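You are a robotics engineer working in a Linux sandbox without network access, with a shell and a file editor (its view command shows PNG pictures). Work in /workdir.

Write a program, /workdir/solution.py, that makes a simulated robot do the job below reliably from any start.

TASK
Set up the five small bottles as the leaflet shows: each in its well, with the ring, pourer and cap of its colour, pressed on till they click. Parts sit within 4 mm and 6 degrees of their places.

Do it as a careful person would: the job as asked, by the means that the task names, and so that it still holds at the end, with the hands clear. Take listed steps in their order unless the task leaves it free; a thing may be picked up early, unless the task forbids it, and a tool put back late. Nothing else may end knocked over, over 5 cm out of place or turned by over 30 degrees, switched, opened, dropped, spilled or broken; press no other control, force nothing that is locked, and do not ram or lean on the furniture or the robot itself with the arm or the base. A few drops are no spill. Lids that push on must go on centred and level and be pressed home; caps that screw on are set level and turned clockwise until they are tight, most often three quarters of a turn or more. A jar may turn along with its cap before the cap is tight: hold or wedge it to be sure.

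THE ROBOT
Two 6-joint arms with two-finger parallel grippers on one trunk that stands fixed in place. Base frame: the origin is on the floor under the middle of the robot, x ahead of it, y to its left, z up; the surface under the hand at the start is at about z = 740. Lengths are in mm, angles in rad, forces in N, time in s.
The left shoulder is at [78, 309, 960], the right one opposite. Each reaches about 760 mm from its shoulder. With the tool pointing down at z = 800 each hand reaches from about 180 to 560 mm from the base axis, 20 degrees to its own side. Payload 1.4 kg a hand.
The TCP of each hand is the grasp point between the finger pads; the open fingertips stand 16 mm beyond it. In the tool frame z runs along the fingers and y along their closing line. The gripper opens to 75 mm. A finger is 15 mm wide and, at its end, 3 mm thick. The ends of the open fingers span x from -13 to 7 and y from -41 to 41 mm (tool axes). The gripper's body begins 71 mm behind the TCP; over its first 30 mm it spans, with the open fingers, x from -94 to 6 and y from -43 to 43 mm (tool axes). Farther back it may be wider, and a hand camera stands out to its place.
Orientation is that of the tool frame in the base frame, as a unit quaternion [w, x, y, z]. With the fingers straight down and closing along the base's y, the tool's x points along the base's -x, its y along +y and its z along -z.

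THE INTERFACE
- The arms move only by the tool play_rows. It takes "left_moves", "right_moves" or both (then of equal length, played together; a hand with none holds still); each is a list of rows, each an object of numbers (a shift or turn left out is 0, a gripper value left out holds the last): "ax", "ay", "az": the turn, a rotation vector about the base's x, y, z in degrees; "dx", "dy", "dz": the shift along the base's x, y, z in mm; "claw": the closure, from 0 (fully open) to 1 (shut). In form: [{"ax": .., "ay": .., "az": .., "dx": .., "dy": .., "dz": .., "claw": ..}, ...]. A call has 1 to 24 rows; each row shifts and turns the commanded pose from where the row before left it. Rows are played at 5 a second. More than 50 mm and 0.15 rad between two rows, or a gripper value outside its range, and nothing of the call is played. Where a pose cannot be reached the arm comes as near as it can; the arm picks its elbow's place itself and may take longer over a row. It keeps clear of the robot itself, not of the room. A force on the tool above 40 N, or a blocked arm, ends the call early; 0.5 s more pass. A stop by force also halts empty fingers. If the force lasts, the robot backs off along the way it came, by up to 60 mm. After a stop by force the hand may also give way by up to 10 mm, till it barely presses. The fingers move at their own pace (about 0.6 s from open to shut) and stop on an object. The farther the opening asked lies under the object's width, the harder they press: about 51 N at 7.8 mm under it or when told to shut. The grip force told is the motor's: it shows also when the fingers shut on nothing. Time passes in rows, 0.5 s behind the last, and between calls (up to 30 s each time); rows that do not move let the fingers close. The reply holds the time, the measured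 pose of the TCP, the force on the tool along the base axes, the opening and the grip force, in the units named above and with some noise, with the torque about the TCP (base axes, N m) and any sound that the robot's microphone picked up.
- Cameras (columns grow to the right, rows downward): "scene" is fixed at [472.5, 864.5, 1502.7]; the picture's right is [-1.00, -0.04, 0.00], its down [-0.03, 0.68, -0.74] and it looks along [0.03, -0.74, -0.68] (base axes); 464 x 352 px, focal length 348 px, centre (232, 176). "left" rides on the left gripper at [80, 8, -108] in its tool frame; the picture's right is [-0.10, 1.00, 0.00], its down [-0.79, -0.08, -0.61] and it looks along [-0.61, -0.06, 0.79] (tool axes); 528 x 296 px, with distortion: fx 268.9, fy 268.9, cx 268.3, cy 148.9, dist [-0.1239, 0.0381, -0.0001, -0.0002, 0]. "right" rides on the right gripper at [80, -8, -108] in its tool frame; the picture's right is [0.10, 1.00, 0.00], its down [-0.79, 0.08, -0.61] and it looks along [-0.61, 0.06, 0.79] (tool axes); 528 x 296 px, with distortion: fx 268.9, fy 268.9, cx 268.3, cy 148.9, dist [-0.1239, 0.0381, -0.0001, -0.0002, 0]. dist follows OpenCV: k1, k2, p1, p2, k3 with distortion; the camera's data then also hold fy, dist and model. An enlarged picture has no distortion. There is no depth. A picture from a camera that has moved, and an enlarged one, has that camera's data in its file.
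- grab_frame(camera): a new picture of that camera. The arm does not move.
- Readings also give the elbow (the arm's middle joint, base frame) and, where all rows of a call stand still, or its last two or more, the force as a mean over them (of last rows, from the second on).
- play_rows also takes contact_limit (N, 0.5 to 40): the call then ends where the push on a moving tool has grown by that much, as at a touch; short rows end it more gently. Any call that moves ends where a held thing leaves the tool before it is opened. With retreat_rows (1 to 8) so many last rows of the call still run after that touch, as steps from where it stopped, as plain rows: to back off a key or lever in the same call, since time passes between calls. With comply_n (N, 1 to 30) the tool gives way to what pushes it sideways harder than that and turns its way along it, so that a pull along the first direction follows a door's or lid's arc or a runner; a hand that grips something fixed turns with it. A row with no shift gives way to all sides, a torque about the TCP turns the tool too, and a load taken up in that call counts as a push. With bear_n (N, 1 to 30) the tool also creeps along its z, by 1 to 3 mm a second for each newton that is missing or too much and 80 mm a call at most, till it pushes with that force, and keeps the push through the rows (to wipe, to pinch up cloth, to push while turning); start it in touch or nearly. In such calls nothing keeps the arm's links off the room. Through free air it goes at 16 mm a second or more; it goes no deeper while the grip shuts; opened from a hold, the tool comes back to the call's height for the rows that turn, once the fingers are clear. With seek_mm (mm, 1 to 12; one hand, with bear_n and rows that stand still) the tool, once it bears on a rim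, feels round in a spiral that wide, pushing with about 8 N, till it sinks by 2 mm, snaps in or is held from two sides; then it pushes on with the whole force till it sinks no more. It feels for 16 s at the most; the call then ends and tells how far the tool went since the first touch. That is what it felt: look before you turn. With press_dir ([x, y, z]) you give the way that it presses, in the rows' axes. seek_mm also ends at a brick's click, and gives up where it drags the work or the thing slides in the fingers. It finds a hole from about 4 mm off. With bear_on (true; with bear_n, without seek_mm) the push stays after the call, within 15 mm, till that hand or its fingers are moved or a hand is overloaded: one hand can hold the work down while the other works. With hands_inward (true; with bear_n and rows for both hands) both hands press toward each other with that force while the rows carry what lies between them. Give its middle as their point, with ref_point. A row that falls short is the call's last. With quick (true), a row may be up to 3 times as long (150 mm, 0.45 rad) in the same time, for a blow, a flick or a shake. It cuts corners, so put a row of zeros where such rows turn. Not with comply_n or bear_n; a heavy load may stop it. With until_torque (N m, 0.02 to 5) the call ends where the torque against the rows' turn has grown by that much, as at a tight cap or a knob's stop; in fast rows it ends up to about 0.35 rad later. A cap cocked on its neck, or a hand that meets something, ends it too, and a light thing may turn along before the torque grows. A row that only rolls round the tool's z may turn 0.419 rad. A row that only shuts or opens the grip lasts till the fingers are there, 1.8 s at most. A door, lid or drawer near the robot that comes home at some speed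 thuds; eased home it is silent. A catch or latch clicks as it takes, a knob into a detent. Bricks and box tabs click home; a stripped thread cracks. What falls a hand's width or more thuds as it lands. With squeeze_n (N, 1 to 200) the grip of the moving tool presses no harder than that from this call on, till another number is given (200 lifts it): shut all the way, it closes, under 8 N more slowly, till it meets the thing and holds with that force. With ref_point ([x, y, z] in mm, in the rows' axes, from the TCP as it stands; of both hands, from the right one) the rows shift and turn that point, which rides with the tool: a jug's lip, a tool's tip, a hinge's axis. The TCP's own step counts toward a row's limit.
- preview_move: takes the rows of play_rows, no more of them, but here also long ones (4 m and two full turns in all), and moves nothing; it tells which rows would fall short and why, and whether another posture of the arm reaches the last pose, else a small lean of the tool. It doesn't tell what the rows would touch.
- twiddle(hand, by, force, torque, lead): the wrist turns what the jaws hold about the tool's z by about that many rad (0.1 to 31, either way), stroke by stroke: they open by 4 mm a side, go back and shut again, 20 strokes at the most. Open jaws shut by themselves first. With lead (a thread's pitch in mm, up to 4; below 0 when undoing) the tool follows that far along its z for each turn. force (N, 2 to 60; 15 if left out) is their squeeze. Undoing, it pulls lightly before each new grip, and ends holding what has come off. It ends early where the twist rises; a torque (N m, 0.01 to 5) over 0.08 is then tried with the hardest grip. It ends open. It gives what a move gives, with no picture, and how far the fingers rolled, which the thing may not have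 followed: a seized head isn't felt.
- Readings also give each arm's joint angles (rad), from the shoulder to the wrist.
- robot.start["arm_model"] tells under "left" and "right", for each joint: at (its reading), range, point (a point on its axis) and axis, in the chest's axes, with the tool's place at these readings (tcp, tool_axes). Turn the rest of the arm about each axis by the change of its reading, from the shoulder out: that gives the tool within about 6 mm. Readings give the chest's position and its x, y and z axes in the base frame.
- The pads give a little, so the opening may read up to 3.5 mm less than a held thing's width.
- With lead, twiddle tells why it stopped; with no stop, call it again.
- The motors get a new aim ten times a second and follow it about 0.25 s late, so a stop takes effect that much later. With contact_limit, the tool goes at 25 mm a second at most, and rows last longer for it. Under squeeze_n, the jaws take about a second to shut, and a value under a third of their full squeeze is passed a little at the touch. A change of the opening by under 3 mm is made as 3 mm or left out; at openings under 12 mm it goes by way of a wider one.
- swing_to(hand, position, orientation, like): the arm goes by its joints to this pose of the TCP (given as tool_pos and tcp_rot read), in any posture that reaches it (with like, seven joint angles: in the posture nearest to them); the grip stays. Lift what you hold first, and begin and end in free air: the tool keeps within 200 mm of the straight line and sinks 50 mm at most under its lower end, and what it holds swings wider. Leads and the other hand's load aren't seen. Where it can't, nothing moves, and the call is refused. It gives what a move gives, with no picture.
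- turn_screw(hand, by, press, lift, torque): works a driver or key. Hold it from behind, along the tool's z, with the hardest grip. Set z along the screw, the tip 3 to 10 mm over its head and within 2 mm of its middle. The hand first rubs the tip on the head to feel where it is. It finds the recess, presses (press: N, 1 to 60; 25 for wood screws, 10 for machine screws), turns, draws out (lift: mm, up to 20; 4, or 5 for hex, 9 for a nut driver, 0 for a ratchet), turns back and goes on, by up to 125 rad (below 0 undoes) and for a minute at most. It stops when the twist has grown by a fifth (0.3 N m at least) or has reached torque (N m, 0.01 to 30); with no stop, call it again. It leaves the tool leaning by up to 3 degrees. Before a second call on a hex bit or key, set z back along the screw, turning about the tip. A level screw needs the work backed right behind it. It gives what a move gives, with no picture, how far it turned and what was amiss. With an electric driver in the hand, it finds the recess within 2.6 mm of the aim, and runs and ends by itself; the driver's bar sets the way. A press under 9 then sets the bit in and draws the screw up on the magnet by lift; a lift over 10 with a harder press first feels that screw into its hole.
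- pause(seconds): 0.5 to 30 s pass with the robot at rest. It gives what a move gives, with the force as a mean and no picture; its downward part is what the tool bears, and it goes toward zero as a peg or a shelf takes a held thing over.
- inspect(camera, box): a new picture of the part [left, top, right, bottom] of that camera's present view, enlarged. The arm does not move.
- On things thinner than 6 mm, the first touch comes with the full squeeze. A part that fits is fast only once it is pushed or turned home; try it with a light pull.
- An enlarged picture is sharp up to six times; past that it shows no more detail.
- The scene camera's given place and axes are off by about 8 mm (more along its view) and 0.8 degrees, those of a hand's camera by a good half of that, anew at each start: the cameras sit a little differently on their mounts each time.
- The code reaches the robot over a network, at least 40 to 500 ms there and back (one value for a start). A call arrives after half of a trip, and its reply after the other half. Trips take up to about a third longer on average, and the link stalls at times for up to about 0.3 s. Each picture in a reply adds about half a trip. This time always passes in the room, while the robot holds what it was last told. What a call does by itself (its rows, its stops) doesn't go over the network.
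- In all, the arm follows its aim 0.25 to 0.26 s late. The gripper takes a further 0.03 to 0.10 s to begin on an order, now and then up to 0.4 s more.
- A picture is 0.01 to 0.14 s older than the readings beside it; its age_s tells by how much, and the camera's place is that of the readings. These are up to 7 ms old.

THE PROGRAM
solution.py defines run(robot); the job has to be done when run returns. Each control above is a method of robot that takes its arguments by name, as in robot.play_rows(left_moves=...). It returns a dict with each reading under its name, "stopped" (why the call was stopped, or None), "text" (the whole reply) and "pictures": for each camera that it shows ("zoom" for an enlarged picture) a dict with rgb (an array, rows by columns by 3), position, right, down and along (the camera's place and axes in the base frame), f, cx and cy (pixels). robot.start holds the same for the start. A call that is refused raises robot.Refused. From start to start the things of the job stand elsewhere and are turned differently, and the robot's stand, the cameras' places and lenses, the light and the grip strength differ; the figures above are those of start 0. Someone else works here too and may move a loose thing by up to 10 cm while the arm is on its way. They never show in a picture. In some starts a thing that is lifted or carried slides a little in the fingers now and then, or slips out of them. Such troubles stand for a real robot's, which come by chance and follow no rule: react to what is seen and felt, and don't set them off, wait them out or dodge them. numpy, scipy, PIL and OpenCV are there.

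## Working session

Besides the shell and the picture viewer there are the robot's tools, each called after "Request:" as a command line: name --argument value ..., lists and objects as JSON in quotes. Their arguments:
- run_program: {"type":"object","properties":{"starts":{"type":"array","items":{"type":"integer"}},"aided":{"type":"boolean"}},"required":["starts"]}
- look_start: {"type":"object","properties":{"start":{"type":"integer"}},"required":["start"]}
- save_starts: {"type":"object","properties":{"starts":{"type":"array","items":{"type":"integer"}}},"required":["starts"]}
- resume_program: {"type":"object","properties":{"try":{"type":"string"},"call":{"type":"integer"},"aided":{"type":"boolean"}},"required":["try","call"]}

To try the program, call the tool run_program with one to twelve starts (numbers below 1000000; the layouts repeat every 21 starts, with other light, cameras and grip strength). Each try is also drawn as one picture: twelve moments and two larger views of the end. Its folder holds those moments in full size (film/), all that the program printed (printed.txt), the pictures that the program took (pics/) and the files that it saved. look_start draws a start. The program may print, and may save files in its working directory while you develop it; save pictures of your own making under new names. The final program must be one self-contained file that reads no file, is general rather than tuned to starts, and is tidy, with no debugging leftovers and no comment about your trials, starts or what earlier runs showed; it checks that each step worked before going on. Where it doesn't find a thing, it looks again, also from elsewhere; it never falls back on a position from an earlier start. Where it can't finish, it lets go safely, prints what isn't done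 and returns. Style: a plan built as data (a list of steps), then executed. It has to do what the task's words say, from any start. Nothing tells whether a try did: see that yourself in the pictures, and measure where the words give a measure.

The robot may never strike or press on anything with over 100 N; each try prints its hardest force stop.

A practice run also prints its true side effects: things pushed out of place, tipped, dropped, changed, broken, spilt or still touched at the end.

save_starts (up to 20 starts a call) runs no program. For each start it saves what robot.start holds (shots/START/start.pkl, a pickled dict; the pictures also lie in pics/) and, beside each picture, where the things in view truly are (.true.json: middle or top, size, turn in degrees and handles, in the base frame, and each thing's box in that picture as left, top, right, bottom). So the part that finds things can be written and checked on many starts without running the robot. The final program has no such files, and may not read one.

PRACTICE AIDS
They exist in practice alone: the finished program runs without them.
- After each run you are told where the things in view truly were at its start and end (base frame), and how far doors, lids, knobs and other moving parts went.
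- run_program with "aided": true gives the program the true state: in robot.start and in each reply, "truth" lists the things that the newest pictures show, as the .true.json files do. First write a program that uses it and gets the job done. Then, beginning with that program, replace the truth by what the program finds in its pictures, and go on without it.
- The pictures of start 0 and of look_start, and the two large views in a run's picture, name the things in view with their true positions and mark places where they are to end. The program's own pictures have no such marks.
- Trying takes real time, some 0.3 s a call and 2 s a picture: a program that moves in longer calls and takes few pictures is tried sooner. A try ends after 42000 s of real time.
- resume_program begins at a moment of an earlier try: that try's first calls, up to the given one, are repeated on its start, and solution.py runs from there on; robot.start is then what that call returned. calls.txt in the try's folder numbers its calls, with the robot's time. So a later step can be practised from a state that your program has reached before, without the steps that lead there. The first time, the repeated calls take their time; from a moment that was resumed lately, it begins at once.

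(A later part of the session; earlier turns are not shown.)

```bash
cd /workdir && cat src/d_scene.py
```

```text
# ---------------------------------------------------------------- what is on the table

# Postures from which one arm sees all that it can reach, high above the bottles; from the inside out.
SURVEY = np.array([(49, 25, 59, 72, 112, 8), (37, 4, 97, 72, 77, 83), (23, 32, 66, 76, 96, -14),
                   (16, -3, 102, 72, 100, 31), (5, 9, 81, 80, 98, -16), (4, 4, 98, 72, 96, -35),
                   (-3, 6, 94, 49, 92, 3), (-9, 8, 98, 71, 77, 40), (-28, -2, 123, 1, 84, 67),
                   (-30, 21, 75, 79, 92, -47), (-32, 16, 79, 77, 85, 0), (-52, 24, 68, 77, 100, -85)]) * DEG


def enlargements(whole, colours):
    """Yields (colour, picture, mask) for the coloured patches of a picture, the small ones enlarged."""
    tile, small = whole.lens.size / 3, []
    for colour in colours:
        for mask in whole.blobs(colour):
            left, top, width, height = cv2.boundingRect(mask)
            box = np.array([(left, top), (left + width, top + height)])
            spot = whole.at_height(box.mean(0), TABLE + 10)
            reach = norm(spot - whole.camera[:3, 3])
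            if not whole.lens.shows(box, 2).all() or reach > 950 or mask.sum() * (reach / whole.lens.f) ** 2 < 120:
                continue
            if np.any(box[1] - box[0] > 0.7 * tile):
                yield colour, whole, mask
            else:
                small.append((colour, box))
    while small:
        def inside(corner):
            return [item for item in small if np.all((item[1] >= corner + 1) & (item[1] <= corner + tile - 1))]

        corners = [np.clip((a[0, 0] - 5, b[0, 1] - 5), 0, whole.lens.size - tile).round() for _, a in small for _, b in small]
        group = max(map(inside, corners), key=len) or small[:1]
        small = [item for item in small if not any(item is member for member in group)]
        zoom = Picture(whole.arm, zoom_box(whole.lens, np.vstack([box for _, box in group]), 1.1, 4))
        for colour in {colour for colour, _ in group}:
            for mask in zoom.blobs(colour, 100):
                pixel = whole.pixels(zoom.camera[:3, 3] + 300 * zoom.directions(np.argwhere(mask).mean(0)[::-1]))
                if any(own == colour and np.all((box[0] <= pixel) & (pixel <= box[1])) for own, box in group):
                    yield colour, zoom, mask


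def plan_view(pictures, points, pale=False):
    """The median colour that the pictures show at a grid of points; black where none shows them.

    With pale, strong colours do not count."""
    views = []
    for arm in {picture.arm for picture in pictures}:
        own = [picture for picture in pictures if picture.arm is arm]
        clear = cv2.erode((np.max([picture.raw.max(2) for picture in own], axis=0) > 110).astype(np.uint8), np.ones((7, 7)))
        for picture in own:
            pixels, rays = picture.pixels(points), points - picture.camera[:3, 3]
            good = picture.lens.shows(pixels, 1) & (picture.sample(pixels, clear) > 0) \
                & (np.linalg.norm(rays, axis=2) < -2.6 * rays[..., 2])
            rgb = picture.sample(pixels)
            good &= rgb.min(2) >= 0.64 * pale * rgb.max(2)
            views.append(np.where(good[..., None], rgb, np.float32(np.inf)))
    views = np.sort(views, axis=0)
    count = np.isfinite(views).sum(0)[None]
    middle = (np.take_along_axis(views, count // 2 % len(views), 0) + np.take_along_axis(views, (count - 1) // 2, 0))[0] / 2
    return np.where(count[0] > 0, middle, 0)


def grid(frame, xs, ys):
    x, y = np.meshgrid(xs, ys)
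    return apply(frame, np.stack([x, y, 0 * x], 2))


def within(x, y, left, right, near, far):
    return (left < x) & (x < right) & (near < y) & (y < far)


def match_pattern(pictures, centre, reach, feature, pattern, size, turns=(0, 2 * np.pi), pale=False):
    """The level frame, within reach of a centre, in which a pattern of weights that is size mm across
    matches a feature of the plan view best. Gives (score, frame)."""
    step, found = 5.0, []
    span = np.arange(-(size // 10), size // 10 + 1) * step
    xs = np.arange(-reach - size / 2, reach + size / 2, step)
    seen = feature(plan_view(pictures, grid(pose(np.eye(3), centre), xs, xs), pale)).astype(np.float32)
    for turn in np.arange(*turns, 3 * DEG):
        weights = pattern(*np.moveaxis(grid(pose(rot_z(-turn), 0), span, span)[..., :2], 2, 0)).astype(np.float32)
        match = cv2.filter2D(seen, -1, weights / np.abs(weights).sum(), borderType=cv2.BORDER_CONSTANT)
        match *= np.hypot(xs, xs[:, None]) < reach
        row, column = np.unravel_index(match.argmax(), match.shape)
        found.append((match[row, column], turn, xs[column], xs[row]))
    _, turn, x, y = max(found)
    frame = pose(rot_z(turn), centre + (x, y, 0))
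    xs, ys = np.arange(-size / 2, size / 2), np.arange(-120.0, 120.0)
    seen = feature(plan_view(pictures, grid(frame, xs, ys), pale))
    x, y = np.meshgrid(xs, ys)
    weights = np.mean([pattern(x + shift, y + shift) for shift in np.arange(-0.4, 0.5, 0.2)], axis=0)
    x, y, weights = x[weights != 0], y[weights != 0], weights[weights != 0]

    def loss(change):
        c, s = np.cos(change[2] / 150), np.sin(change[2] / 150)
        where = [s * x + c * y + change[1] - ys[0], c * x - s * y + change[0] - xs[0]]
        return -ndimage.map_coordinates(seen, where, order=1) @ weights / np.abs(weights).sum()

    best = optimize.minimize(loss, np.zeros(3), method='Nelder-Mead',
                             options={'initial_simplex': np.vstack([np.zeros(3), 2 * np.eye(3)]), 'xatol': 0.05})
    return -best.fun, frame @ pose(rot_z(best.x[2] / 150), (*best.x[:2], 0))


def holes(x, y, pitch):
    """The distance from the nearest of five places in a row."""
    return np.hypot(x - pitch * np.clip(np.round(x / pitch), -2, 2), y)


def find_rack(pictures):
    """Its frame lies in the middle well's mouth; x runs to the right as seen from the white strip."""
    def feature(rgb):
        return np.clip(rgb[..., 1] / 80 - 1.7, -1.5, 1) * (rgb[..., 1] > 0)

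    def pattern(x, y):
        strip, rim = within(x, y, -180.3, 180.3, -61.1, -34.5), holes(x, y, WELL_PITCH) - 26.8
        edges = np.where(strip, 3.0 * ~within(x, y, -175.3, 175.3, -56.1, -39.5), -3.0 * within(x, y, -185.3, 185.3, -66.1, -29.5))
        body = np.where(within(x, y, -186, 186, -29, 34), -0.5, 0.5 * within(x, y, -186, 186, 40, 100))
        return edges + body + 4 * np.sign(rim) * (np.abs(rim) < 2.5)
    return match_pattern(pictures, np.array([480, 100, RACK_TOP]), 420, feature, pattern, 440)


def find_block(pictures):
    def feature(rgb):
        return np.where(rgb[..., 0] > 100, np.clip((rgb[..., 0] - rgb[..., 2]) / (rgb[..., 0] + 30) / 0.08 - 3.4, -1, 1), -1)

    def pattern(x, y):
        return np.where(within(x, y, -120, 120, -24, 24), 1.0 - 5 * (holes(x, y, 46) < 9), -1.0 * within(x, y, -132, 132, -36, 36))
    return match_pattern(pictures, np.array([450, 0, BLOCK_TOP]), 500, feature, pattern, 290)


def find_leaflet(pictures, rack):
    """Its frame lies in the middle of its foot, with y to the back. It is greyer than the table."""
    def feature(rgb):
        grey, pale = np.log((rgb[..., 2] + 5) / (rgb[..., 0] + 5)), rgb.min(2) > 90
        return np.interp(grey - np.median(grey[pale]), (-0.1, 0.08, 0.17, 0.24), (-1, 1, 1, 0)) * pale

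    def pattern(x, y):
        return np.where(within(x, y, -210, 210, 0, 70), 1.0, -1.0 * within(x, y, -250, 250, -52, 40))
    facing = heading(rack[:3, 0]) + np.array([-45, 45]) * DEG
    return match_pattern(pictures, np.r_[rack[:2, 3], TABLE], 300, feature, pattern, 540, facing, True)


def find_table(pictures):
    """Places on the table top, each as x, y and its distance from the table's edge."""
    points = grid(pose(np.eye(3), (0, 0, TABLE)), np.arange(100, 900, 5.0), np.arange(-800, 900, 5.0))
    tint = np.log((plan_view(pictures, points) + 5) / (TABLE_RGB + 5))
    bare = (tint.mean(2) > -0.4) & (np.ptp(tint, axis=2) < 0.16)
    labels = ndimage.label(ndimage.binary_opening(bare, iterations=2))[0]
    top = filled(np.pad(labels == np.bincount(labels[labels > 0], minlength=1).argmax(), 20).astype(np.uint8), 0.08)
    inside = 5 * cv2.distanceTransform(top, cv2.DIST_L2, 5)[20:-20, 20:-20]
    return np.dstack([points[..., :2], inside])[::3, ::3][inside[::3, ::3] > 0]


class Scene:
    """What is known of the table: the furniture's frames, and each part's pose under its (kind, colour)."""

    def __init__(self, arms):
        self.arms, self.things, self.fitted = arms, {}, set()
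        self.rack = self.block = self.leaflet = self.table = None
        self.failures, self.lost = Counter(), {}

    def well(self, colour):
        return apply(self.rack, ((COLOURS.index(colour) - 2) * WELL_PITCH, 0, WELL_FLOOR - RACK_TOP))

    def place(self, key):
        """A part as it stands when it is fitted."""
        kind, colour = key
        below = self.things['bottle', colour].origin if ('bottle', colour) in self.fitted else self.well(colour)
        return Fit(kind, np.r_[below[:2], SEATS[kind].height], UP)

    def space(self, without=None):
        return Space(self, [fit for key, fit in {**self.lost, **self.things}.items() if key != without])

    def note(self, key, fit):
        self.things[key] = fit
        self.lost.pop(key, None)

    def lose(self, key, fit=None):
        """A part that is not seen where it should be still counts as an obstacle there, until it is found."""
        self.lost[key] = self.things.pop(key, fit)
        self.fitted.discard(key)

    def outlook(self, key):
        """The room that there will be when a part's turn has come."""
        kinds = list(SHAPES)
        turn = kinds.index(key[0])
        return Space(self, [self.place(other) for other in itertools.product(kinds[:turn + 1], COLOURS) if other != key]
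                     + [fit for (kind, _), fit in self.things.items() if kinds.index(kind) > turn])

    def floors(self, place):
        if self.rack is None:
            return [TABLE]
        x, y, _ = apply(inverse(self.rack), place)
        if within(x, y, -185, 185, -62, 32):
            return [WELL_FLOOR, RACK_TOP] if holes(x, y, WELL_PITCH) < 30 else [RACK_TOP]
        return [WELL_FLOOR, BLOCK_TOP] if within(*apply(inverse(self.block), place)[:2], -115, 115, -19, 19) else [TABLE]

    def sweep(self, arm):
        """Pictures from all survey postures: the whole views, and the coloured patches with their pictures."""
        wholes, tips, patches = [], [], []
        for index, q in enumerate(SURVEY):
            arm.follow([q])
            arm.rest()
            wholes.append(Picture(arm))
            if index == 0:
                balance(wholes[0])
            patches += enlargements(wholes[-1], COLOURS)
            if index % 2 == 0:
                tips.append(fingertip_picture(arm))
            for picture in wholes + [patch[1] for patch in patches]:
                picture.forget()
        arm.follow([PARK])
        locate_camera(arm, tips)
        return wholes, patches

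    def survey(self):
        """Looks over the whole table with both hands, which also calibrates them."""
        wholes, sightings, doubtful = [], [], []
        for arm in self.arms[1:]:
            arm.follow([PARK])
        for arm in self.arms:
            views, patches = self.sweep(arm)
            wholes += views
            for colour, picture, mask in patches:
                picture.develop()
                score, fit = recognise(picture, mask, self.floors, 12.0)
                if score > SURE:
                    sightings.append(Sighting(colour, picture.viewpoint, fit.moved(inverse(picture.camera)), score))
                else:
                    doubtful.append((colour, picture, mask))
                picture.forget()
        if len(sightings) < 20:
            raise Trouble('too few parts were seen')
        for key, place in calibrate(self.arms, sightings).items():
            best = max((sighting for sighting in sightings if sighting.key == key), key=lambda sighting: sighting.score)
            self.things[key] = best.fit.rested(place if norm(place - best.fit.middle) < 8 else best.fit.middle)
        for picture in wholes:
            picture.develop()
        self.table, self.block, (score, self.rack) = find_table(wholes), find_block(wholes)[1], find_rack(wholes)
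        self.leaflet = find_leaflet(wholes, self.rack)[1]
        if score < 0.25:
            raise Trouble('the rack was not seen')
        self.add_missing(doubtful)

    def claimed(self, key, fit):
        """Whether another known part of the same colour is where this one seems to be."""
        return any(colour == key[1] and kind != key[0] and norm(other.middle - fit.middle) < (40 if kind == 'bottle' else 15)
                   for (kind, colour), other in self.things.items())

    def add_missing(self, patches):
        """Takes the best of the patches that may show a part whose place is not known."""
        found = []
        for colour, picture, mask in patches:
            if any((kind, colour) not in self.things for kind in SHAPES):
                picture.develop()
                found.append((*recognise(picture, mask, self.floors, 2.5), colour))
                picture.forget()
        for score, fit, colour in sorted(found, key=lambda item: -item[0]):
            if score > LIKELY and (fit.kind, colour) not in self.things and not self.claimed((fit.kind, colour), fit):
                self.note((fit.kind, colour), fit.rested(fit.middle))

    def beside(self, key):
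        return [fit for (kind, colour), fit in self.things.items() if colour == key[1] and kind != key[0]]

    def measure(self, arm, key):
        """A close look at a loose part where it was last seen; None if it is not there."""
        (kind, colour), guess = key, self.things[key]
        picture = close_up(arm, [guess], 1.3 if kind == 'bottle' else 1.9)
        found = [recognise(picture, mask, self.floors, 1.5, (kind,)) for mask in picture.blobs(colour, 150)]
        score, fit = max((item for item in found if item[0] > LIKELY and not self.claimed(key, item[1])),
                         key=lambda item: item[0], default=(0.0, None))
        if score < SURE:
            swing = 0.01 if abs(guess.axis[2]) > 0.9 else 0.15
            partly = refind(picture, colour, fit or guess, (4, 4, 1.5), swing, 0.01, 6, self.beside(key))
            if partly and partly.convincing:
                fit = replace(partly, rest=(fit or guess).rest)
        return fit and fit.rested(fit.middle)

    def watch_bottles(self, arm):
        """Notes the loose bottles in view that are not where they were."""
        loose = [colour for colour in COLOURS if ('bottle', colour) not in self.fitted]
        picture = Picture(arm) if loose else None
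        for colour in loose:
            for mask in picture.blobs(colour, 300):
                score, fit = recognise(picture, mask, self.floors, 2.5, ('bottle',))
                known = self.things.get(('bottle', colour))
                if score > SURE and (known is None or norm(known.middle - fit.middle) > 12):
                    self.note(('bottle', colour), fit.rested(fit.middle))
```

```bash
cd /workdir && cat src/e_planning.py
```

```text
# ---------------------------------------------------------------- room to move


def finger_balls():
    balls = []
    for z, count in ((14.3, 3), (9, 3), (2, 3), (-7, 3), (-18, 4), (-31, 4), (-46, 5), (-63, 6)):
        radius, heel = np.interp(z, (-71, 16), (8, 1.7)), np.interp(z, (-71, 0, 16), (-94, -13, -2))
        balls += [(x, radius, z, radius) for x in np.linspace(heel + radius, 7 - radius, count)]
    return np.array(balls)


# The hand as balls (x, y, z, radius) in the tool's frame.
FINGER = finger_balls()
PALM = np.array([(x, y, -86, 15) for x in (-79, -56, -32, -9) for y in (-28, 0, 28)]
                + [(x, y, -76, 5) for x in (-89, -44, 1) for y in (-38, 38)]
                + [(-44, 0, -125, 34), (-44, 0, -166, 38), (25, 0, -115, 14), (55, 0, -120, 14)])
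MARGIN = 22.0


def hand_balls(arm, gap):
    finger = FINGER + (0, gap / 2, 0, 0)
    return np.vstack([finger, finger * (1, -1, 1, 1), PALM, (92, 9 * arm.side, -124, 22)])


def part_balls(fit):
    across = triad(fit.axis, (0.31, 0.53, 0.79))
    circle = np.outer(np.cos(FAN[::9]), across[:, 1]) + np.outer(np.sin(FAN[::9]), across[:, 2])
    points = np.vstack([fit.origin + height * fit.axis + (radius - 1) * circle for low, high, radius in SHAPES[fit.kind].solid
                        for height in np.linspace(low + 1, high - 1, 2 + int((high - low) / 25))])
    return np.c_[points, np.ones(len(points))]


def climb(q, top):
    """Postures that raise the wrist straight up to a height above the shoulder, drawing in where it must."""
    out, high = wrist_place(q)
    limit, steps = max(500, np.hypot(out, high) - 0.1), [q]
    for height in np.linspace(high, top, 2 + int((top - high) / 40))[1:]:
        shoulder, elbow = shoulder_and_elbow(min(out, np.sqrt(limit ** 2 - height ** 2)), height)
        pitch = np.clip(q[1:4].sum() - shoulder - elbow, JOINT_MIN[3], max(JOINT_MAX[3] - 0.04, q[3]))
        steps.append(np.r_[q[0], shoulder, elbow, pitch, q[4:]])
    return steps


class Space:
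    """The furniture as boxes and the parts as cylinders."""

    def __init__(self, scene, things):
        self.boxes = [(inverse(frame), np.array(low, float), np.array(high, float)) for frame, low, high in (
            (scene.rack, (-190, -67, -26), (190, 37, 0)), (scene.rack, (-210, -30, -26), (210, 0, -20)),
            (scene.block, (-120, -24, -28), (120, 24, 0)), (np.eye(4), (-80, -440, 805), (162, 440, 885)),
            (scene.leaflet @ pose(rot_x(-25 * DEG), 0), (-220, -5, -50), (220, 150, 305)))]
        columns = [(arm_foot(side), UP, -40, 90, 50) for side in SIDES.values()]
        solids = columns + [(fit.origin, fit.axis, *solid) for fit in things for solid in SHAPES[fit.kind].solid]
        origins, self.axes, low, high, self.radii = map(np.array, zip(*solids))
        self.centres, self.halves = origins + self.axes * (low + high)[:, None] / 2, (high - low) / 2

    def distance(self, points):
        """From each point to the nearest thing but the table, as far as it matters."""
        reach = (self.halves + self.radii + 80)[:, None]
        near = np.all((self.centres > points.min(0) - reach) & (self.centres < points.max(0) + reach), axis=1)
        offsets = points[:, None] - self.centres[near]
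        along = np.einsum('pck,ck->pc', offsets, self.axes[near])
        out = np.sqrt(np.maximum(np.einsum('pck,pck->pc', offsets, offsets) - along ** 2, 0)) - self.radii[near]
        along = np.abs(along) - self.halves[near]
        result = (np.hypot(np.maximum(out, 0), np.maximum(along, 0)) + np.minimum(np.maximum(out, along), 0)).min(1, initial=200)
        for frame, low, high in self.boxes:
            local = apply(frame, points)
            beyond = np.maximum(low - local, local - high)
            result = np.minimum(result, np.linalg.norm(np.maximum(beyond, 0), axis=1) + np.minimum(beyond.max(1), 0))
        return result

    def room(self, arm, postures, gap, held=None):
        """How far the arm, its hand and what that holds are from everything, at each posture."""
        balls = hand_balls(arm, gap) if held is None else np.vstack([hand_balls(arm, gap), part_balls(held)])
        radii = np.r_[balls[:, 3], 42, 38, 38, 38, 39, 34]
        allowance = np.where(radii < 2, 6.0, 0.0)       # Fingertips have to come close to the table.
        points = []
        for q in postures:
            _, (_, _, elbow, wrist, knuckle, _), axes = chain(arm.side, q + arm.build.numbers[Build.ZEROS])
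            motor = knuckle + 65 * arm.side * axes[4]
            links = np.vstack([np.linspace(wrist, elbow, 5)[:4], motor, 0.6 * motor + 0.4 * wrist])
            points.append(np.vstack([apply(arm.tool_at(q), balls[:, :3]), apply(arm.build.base, links)]))
        points = np.array(points)
        distances = self.distance(points.reshape(-1, 3)).reshape(len(points), -1)
        return (np.minimum(distances, points[..., 2] - TABLE + allowance) - radii).min(1)

    def route(self, arm, goal):
        """Postures that take the arm to a goal: directly, or else over the things, no higher than needed."""
        found, base = [], max(wrist_place(arm.q)[1], wrist_place(goal)[1])
        for top in [None] + [top for top in base + np.array([0, 25, 50, 80, 115, 155, 200, 250]) if top < 460]:
            corners = [arm.q, goal] if top is None else climb(arm.q, top) + climb(goal, top)[::-1]
            path = np.vstack([corners[0]] + [np.linspace(a, b, 2 + int(np.abs(b - a).max() / 0.035))[1:]
                                             for a, b in zip(corners, corners[1:])])
            steps = np.r_[0, np.linalg.norm(np.diff([chain(arm.side, q)[0][:3, 3] for q in path], axis=0), axis=1)]
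            gone, room = np.cumsum(steps), self.room(arm, path, arm.gap, arm.held)
            wanted = np.minimum(MARGIN, np.minimum(room[0] + 0.25 * gone, room[-1] + 0.25 * (gone[-1] - gone))) - 1
            if room.min() > min(room[0], room[-1], 3) - 1:
                found.append((np.maximum(wanted - room, 0) ** 2 @ steps + 0.5 * gone[-1], len(found), path[1:]))
                if np.all(room >= wanted):
                    break
        if not found:
            raise Trouble(f'the {arm.name} arm has no free way')
        return min(found)[2]


# ---------------------------------------------------------------- ways to hold a part

@dataclass(frozen=True)
class Grip:
    kind: str
    slant: float        # degrees from the part's axis to the hand; 0 is from above, under 0 is back to front
    height: float       # where on that axis the pads bear
    width: float
    cost: float = 0.0
    fits: bool = False  # whether the part can be put in its place like this
    depth: float = 7.0  # how far beyond the TCP the axis passes
    endwise: int = 0    # 1 or -1 if the pads bear on its ends instead

    @property
    def held(self):
        axis = np.array([0.0, self.endwise, 0] if self.endwise else [-np.sin(self.slant * DEG), 0, -np.cos(self.slant * DEG)])
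        return Fit(self.kind, self.depth * UP - self.height * axis, axis)


def off_flange(slant):
    """How far from a pourer's flange the pads have to bear so that the fingers stay clear of it."""
    return 2.3 + 7 * abs(np.sin(slant * DEG)) + 10 * abs(np.cos(slant * DEG))


GRIPS = ([Grip('bottle', slant, 144, 24, abs(slant - 50) / 30, True, 4) for slant in (30, 40, 50, 60, 70)]
         + [Grip('bottle', slant, 68, 50, 3, depth=2) for slant in (57, 90, 120, -90, -120)]
         + [Grip('ring', slant, 12.5, 37.4, abs(slant - 35) / 40, slant >= 20) for slant in (-35, -20, 0, 10, 20, 30, 40, 48)]
         + [Grip('ring', slant, 12, 37.4, 3, True) for slant in (62, 80)]
         + [Grip('pourer', slant, 4 + off_flange(slant), 21.6, cost, slant < 100, depth) for slant, cost, depth in (
             (25, 1, 9), (40, 1, 8), (74, 0.4, 8), (81, 0, 7), (90, 0.4, 7), (98, 1, 8), (108, 0.5, 8), (128, 1.5, 10.5))]
         + [Grip('pourer', -slant, -off_flange(slant), 16.4, cost) for slant, cost in ((60, 1), (80, 0.6), (108, 0.5), (130, 0.6))]
         + [Grip('cap', slant, 19, 16.8, cost, 0 < slant < 100, depth) for slant, cost, depth in (
             (25, 1, 7), (40, 1, 7), (62, 0.4, 10), (72, 0, 10), (82, 0.2, 10), (92, 0.8, 10), (112, 0.4, 11), (130, 1, 12),
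             (-55, 1, 12), (-72, 0.4, 11), (-92, 0.3, 10), (-116, 0.4, 10))]
         + [Grip('cap', 0, 15.5, 31, 0.8, depth=11, endwise=way) for way in (1, -1)])


@dataclass(frozen=True)
class Seat:
    """How a part goes into its place. Heights are those of its origin."""
    height: float       # when it is home
    mouth: float        # when it first meets the well or the bottle
    guide: str          # the part below, by which it is lined up
    stand_off: tuple    # how far back and how far down the hand has to be to see that guide
    lean: float = 0.0   # towards the arm, so that one edge goes in first
    offset: float = 0.0 # outwards, at the first touch
    width: float = 0.0  # where it is gripped to be pressed home, if it has to be
    clear: float = 0.0  # how high above its origin the fingertips then end


SEATS = {'bottle': Seat(WELL_FLOOR, RACK_TOP, None, (0, 0), -9 * DEG, -2.5),
         'ring': Seat(871.5, 899.5, 'bottle', (70, 0), 8 * DEG, -1.5),
         'pourer': Seat(899.5, 919.5, 'ring', (48, 18), width=21.6, clear=7),
         'cap': Seat(916.5, 940.5, 'pourer', (40, 14), width=16.8, clear=12)}
WEIGHTS = {'bottle': 3.5}
RELAY_COST = 4.0
APPROACH, DRAG = 32.0, 80.0


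def tool_for(held, origin, axis, side):
    """The tool pose that puts a held part at this origin and axis, with the fingers closing along side."""
    turn = triad(axis, side) @ triad(held.axis, (0, 1, 0)).T
    return pose(turn, origin - turn @ held.origin)


def strain(q):
    """How awkward a posture is: stretched, twisted, or near the end of a joint's range."""
    slack = np.minimum(q - JOINT_MIN, JOINT_MAX - q).min()
    return (max(norm(wrist_place(q)) - 480, 0) / 30) ** 2 + (q[4] - np.pi / 2) ** 2 + 0.15 * q[5] ** 2 + max(0.15 - slack, 0) * 8


def squeeze(room, wanted=8.0):
    return np.inf if room < -0.5 else (max(wanted - room, 0) / 4) ** 2


@dataclass
class Hold:
    """A hand at a part, for taking it or for leaving it."""
    cost: float
    arm: Arm = None
    tool: np.ndarray = None
    gap: float = None
    grip: Grip = None

    def __bool__(self):
        return bool(np.isfinite(self.cost))


def cheapest(holds):
    return min(holds, key=lambda hold: hold.cost, default=Hold(np.inf))


def tools_at(arm, held, fit, pivot, loose):
    """Yields (cost, tool) for the ways to hold a part as given. If loose, a lying part may
    also be met a little askew, about the pivot's height; closing the fingers puts it right."""
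    if abs(fit.axis[2]) > 0.75:
        azimuth = heading(fit.origin - arm_foot(arm.side))
        for turn in np.arange(-135, 136, 15) * DEG:
            yield 0.0, tool_for(held, fit.origin, fit.axis, level(azimuth + turn + np.pi / 2))
        return
    point = fit.origin + pivot * fit.axis
    if abs(held.axis[1]) > 0.7:
        for skew, tilt in itertools.product((0, 9, -9, 18, -18) if loose else (0,), (-20, 0, 15, 28, 38, 44, 49)):
            turn = tool_axes(heading(fit.axis) + skew * DEG - np.sign(held.axis[1]) * np.pi / 2, tilt * DEG)
            yield 2.5 * (skew / 18) ** 2, pose(turn, point - turn @ (held.origin + pivot * held.axis))
        return
    skews = (0, 18, -18, 34, -34) if loose and fit.kind != 'bottle' else (0,)
    for skew, lean, sign in itertools.product(skews, (0, 10, -10), (1, -1)):
        axis = rot_z(skew * DEG) @ fit.axis
        tool = tool_for(held, point - pivot * axis, axis, rot(axis * lean * DEG) @ np.cross(UP, axis) * sign)
        if tool[2, 2] < -0.5:
            yield 2.5 * (skew / 18) ** 2 + abs(lean) / 6, backed(tool, abs(lean) / 5)


def best_hold(space, arm, held, fit, width, pivot, loose=False, near=None, limit=np.inf):
    """The best way for a hand to come to a part, or to leave it, with its fingers open."""
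    reachable = []
    for cost, tool in tools_at(arm, held, fit, pivot, loose):
        q = arm.solve(tool) if cost < limit and (near is None or angle(tool[:3, 1], near[:3, 1]) < 1) else None
        if q is not None:
            reachable.append((cost + strain(q), len(reachable), tool, q))
    best = Hold(np.inf)
    for cost, _, tool, q in sorted(reachable):
        if cost >= min(best.cost, limit):
            break
        postures = [q] + [arm.solve(backed(tool, share * APPROACH), 0.01) for share in (0.4, 1)]
        for play, narrow in ((18, 0), (11, 0.3), (6.5, 1)) if all(p is not None for p in postures) else ():
            room = space.room(arm, postures, width + play).min()
            best = cheapest([best, Hold(cost + narrow + squeeze(room, 6), arm, tool, width + play)])
            if room > 6 or room < -7:
                break
    return best


def leaning(arm, tool, origin, lean):
    """A tool pose turned about a point so that what is upright leans towards the arm."""
    turn = rot(np.cross(level(heading(apply(tool, (-44, 0, -166.3)) - arm_foot(arm.side))), UP) * lean)
    return pose(turn, origin - turn @ origin) @ tool


class Planner:
    """Chooses hands, grips and resting places for one part, among the other things."""

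    def __init__(self, scene, key, early=False):
        self.scene, self.key, self.seat = scene, key, SEATS[key[0]]
        self.space = scene.space(key)
        self.later = scene.outlook(key) if early else self.space
        self.place = scene.place(key)
        self.grips = [grip for grip in GRIPS if grip.kind == key[0]]
        self.seatings = {}

    def hover(self, arm, tool, origin, height):
        """The tool's pose before the part goes in, from its pose with the part at home at origin."""
        outward = level(heading(origin - arm_foot(arm.side)))
        lift = self.seat.mouth - self.seat.height + height
        return shifted(leaning(arm, tool, origin, self.seat.lean), lift * UP + self.seat.offset * outward)

    def standing_off(self, hover, outward):
        back, down = self.seat.stand_off
        return shifted(hover, -back * outward - down * UP)

    def seating(self, arm, held, width):
        """The best way for a hand that holds the part like this to put it in its place."""
        origin, holds = self.place.origin, []
        azimuth = heading(origin - arm_foot(arm.side))
        for turn in np.array([0, 12, -12, 24, -24, 36, -36]) * DEG:
            tool = tool_for(held, origin, UP, level(azimuth + turn + np.pi / 2))
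            hover = self.hover(arm, tool, origin, 12)
            postures = [arm.solve(frame, 0.04) for frame in (
                tool, backed(tool, APPROACH), hover, self.standing_off(hover, level(azimuth)))]
            if all(q is not None for q in postures):
                cost = max(map(strain, postures)) + 2 * turn ** 2
                if cost < cheapest(holds).cost:
                    room = self.later.room(arm, postures, width + 14).min()
                    holds.append(Hold(cost + squeeze(room, 10), arm, tool, width + 14))
        return cheapest(holds)

    def grasp(self, arm, grip, fit, space=None, **options):
        hold = best_hold(space or self.space, arm, grip.held, fit, grip.width, grip.height, **options)
        return replace(hold, cost=hold.cost + grip.cost + self.scene.failures[self.key, arm, grip], grip=grip)

    def direct(self, fit, space=None):
        """The best grasp from which the part can go straight to its place."""
        best = Hold(np.inf)
        for arm, grip in itertools.product(self.scene.arms, sorted(self.grips, key=lambda grip: grip.cost)):
            if grip.fits and grip.cost < best.cost:
                if (arm, grip) not in self.seatings:
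                    self.seatings[arm, grip] = self.seating(arm, grip.held, grip.width).cost
                extra = self.seatings[arm, grip]
                if extra + grip.cost < best.cost:
                    hold = self.grasp(arm, grip, fit, space, limit=best.cost - extra - grip.cost)
                    best = cheapest([best, replace(hold, cost=hold.cost + extra)])
        return best

    def grasps(self, fit, space=None):
        """All grasps of the part, best first."""
        holds = [self.grasp(arm, grip, fit, space, loose=True) for arm in self.scene.arms for grip in self.grips]
        return sorted(filter(None, holds), key=lambda hold: hold.cost)

    @cached_property
    def stages(self):
        """Free places on the table, each with the part resting there and what fitting it from there costs."""
        kind, (xs, ys, edge) = self.key[0], self.scene.table.T
        spots = np.c_[xs, ys, np.full(len(xs), TABLE + 10)]
        free = np.minimum(self.space.distance(spots), self.later.distance(spots))
        need = {'bottle': 25, 'ring': 19, 'pourer': 35, 'cap': 16}[kind]
        costs = (np.maximum(need + 35 - free, 0) / 16) ** 2 + (np.maximum(need + 65 - edge, 0) / 22) ** 2
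        costs[(free < need + 8) | (edge < need + 20)] = np.inf
        reach = np.array([np.linalg.norm(spots[:, :2] - arm_foot(arm.side)[:2], axis=1) for arm in self.scene.arms])
        order = costs + ((reach.max(0) - 400).clip(0) / 110) ** 2 + ((reach.min(0) - 380) / 110) ** 2
        chosen = []
        for index in np.argsort(order):
            if len(chosen) < 9 and np.isfinite(order[index]) and all(norm(spots[index] - spots[k]) > 55 for k in chosen):
                chosen.append(index)
        lift, rise = SHAPES[kind].rests[0]
        stages = []
        for index in chosen:
            azimuth = heading(spots[index] - arm_foot(1))
            for turn in [0] if rise == 90 else np.array([0, 35, -35, 70, -70, 105]) * DEG:
                fit = Fit(kind, spots[index], level(azimuth + turn), rest=(TABLE + lift, rise * DEG)).rested(spots[index])
                stages.append([costs[index], fit, None])
        return stages

    def staging(self, arm, held, width):
        """The best place for a hand to leave the part so that it can be fitted from there: (hold, resting part)."""
        best, resting = Hold(np.inf), None
        for stage in self.stages:
            cost, fit, onward = stage
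            if cost >= best.cost:
                continue
            if fit.kind == 'pourer' and 0 < -held.axis[0] < -1.3 * held.axis[2]:
                fit = replace(fit, rest=(TABLE + 14, 24 * DEG)).rested(fit.middle)    # on its stopper and flange
            hold = best_hold(self.space, arm, held, fit, width, SHAPES[fit.kind].middle, limit=best.cost - cost)
            if hold.cost + cost < best.cost:
                if onward is None:
                    onward = stage[2] = min(self.direct(stage[1], self.later).cost, 3 * RELAY_COST)
                if hold.cost + cost + onward < best.cost:
                    best, resting = replace(hold, cost=hold.cost + cost + onward), fit
        return best, resting

    def relay(self, fit, limit=np.inf):
        """The best grasp for moving the part to a better place first."""
        best = Hold(np.inf)
        for hold in self.grasps(fit)[:6]:
            if hold.cost < min(best.cost, limit):
                onward = self.staging(hold.arm, hold.grip.held, hold.grip.width)[0].cost
                best = cheapest([best, replace(hold, cost=hold.cost + onward)])
        return best

    def dragging(self, fit):
        """The best way to draw a far part nearer with the shut fingertips, set into it or behind it: (hold, end)."""
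        hollow, ways = fit.kind == 'ring' and abs(fit.axis[2]) > 0.9, []
        tip, balls = np.array([2.5, 0, 16]), part_balls(fit)[:, :3]
        for arm, swerve in itertools.product(self.scene.arms, np.array([0, 20, -20, 40, -40]) * DEG):
            azimuth = heading(fit.middle - arm_foot(arm.side))
            outward, pull = level(azimuth), -DRAG * level(azimuth + swerve)
            track = self.space.distance(np.vstack([balls + share * pull for share in (0.3, 0.65, 1)])).min()
            behind = 0 if hollow else ((balls - fit.middle) @ outward).max() + 3
            for short, tilt, roll in itertools.product((0, 5, 10), range(35, 64, 4), np.array([90, -90]) * DEG):
                point = np.r_[(fit.middle + (behind - short) * outward)[:2], TABLE + 7 + short / 2]
                first, last = tool_axes(azimuth, tilt * DEG, roll), tool_axes(azimuth, (tilt - 12) * DEG, roll)
                start, end = pose(first, point - first @ tip), pose(last, point + pull - last @ tip)
                postures = [arm.solve(frame, 0.02) for frame in (start, shifted(start, 28 * UP), between(start, end, 0.5), end)]
                cost = tilt / 30 + short / 3 + 4 * swerve ** 2 + squeeze(max(track, 0), 12)
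                if all(q is not None for q in postures) and (not ways or cost < min(ways)[0]):
                    cost += squeeze(self.space.room(arm, postures, 0).min(), 6)
                    ways.append((cost, len(ways), Hold(cost, arm, start, 0), end))
        return min(ways, default=(Hold(np.inf), None))[-2:]

    def pressing(self, fit):
        """The best hold from above for pressing the part home, with the force that the wrist allows there."""
        holds = []
        for arm, slant, turn in itertools.product(self.scene.arms, range(14, 54, 2), np.array([0, 20, -20]) * DEG):
            sine, cosine = np.sin(slant * DEG), np.cos(slant * DEG)
            grip = Grip(fit.kind, slant, self.seat.clear + 6 * cosine + 7 * sine, self.seat.width, depth=10)
            azimuth = heading(fit.origin - arm_foot(arm.side)) + turn
            tool = tool_for(grip.held, fit.origin, UP, level(azimuth + np.pi / 2))
            postures = [arm.solve(frame, 0.04) for frame in (tool, shifted(tool, 5 * UP - APPROACH * level(azimuth)))]
            if all(q is not None for q in postures):
                lever = np.abs(jacobian(arm.side, postures[0], (0, 0, grip.depth))[2, 3:]).max()
                cost = max(lever - 75, 0) / 15 + strain(postures[0]) + 0.7 * arm.parked \
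                    + self.scene.failures[self.key, arm, 'press']
                if cost < cheapest(holds).cost:
                    room = self.space.room(arm, postures, grip.width + 16).min()
                    holds.append(Hold(cost + squeeze(room, 5), arm, tool, grip.width + 16, grip))
        return cheapest(holds)

    def viewing(self, arm, fit, tool):
        """A posture near a tool pose from which the hand's camera has a free view of the part."""
        camera, found = arm.camera_in_tool[:3, 3], []
        azimuth = heading(fit.origin - arm_foot(arm.side))
        far = 260 if fit.kind == 'bottle' else 205
        turns = [rot(np.cross(UP, level(azimuth)) * pitch * DEG) @ tool[:3, :3] for pitch in (0, 18, -18, 36)]
        turns += [tool_axes(azimuth + yaw * DEG, tilt * DEG) for yaw in (0, 30, -30) for tilt in (-20, 0, 20, 40, 60)]
        options = [(norm(rotvec(turn @ tool[:3, :3].T)) * 2 + extra / 60 + (ray != 22) * 0.3, turn, extra, ray * DEG)
                   for turn in turns for extra in (0, 50, 110) for ray in (22, 17)]
        for cost, turn, extra, ray in sorted(options, key=lambda option: option[0]):
            if found and cost > min(found)[0]:
                break
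            spot = camera * (1, 0, 1) + (far + extra) * np.array([-np.sin(ray), 0, np.cos(ray)])
            frame = pose(turn, fit.middle - turn @ spot)
            q = arm.solve(frame)
            room = -np.inf if q is None else min(self.space.room(arm, [q], FULL_GAP)[0],
                                                 Space(self.scene, [fit]).room(arm, [q], FULL_GAP)[0])
            if room > 8:
                shares = np.linspace(0.15, 0.9, 14)
                sight = self.space.distance(fit.middle + np.outer(shares, apply(frame, camera) - fit.middle))
                hidden = np.maximum((1 - shares) * (35 if fit.kind == 'bottle' else 18) - sight, 0).max()
                flat = max(turn[2] @ unit(spot - camera) + 0.4, 0) if fit.origin[2] < 800 else 0
                found.append((cost + hidden / 5 + squeeze(room, 20) / 3 + 3 * flat + 0.3 * strain(q), len(found), q))
        if not found:
            raise Trouble(f'the {arm.name} hand can get no view of it')
        return min(found)[2]
```

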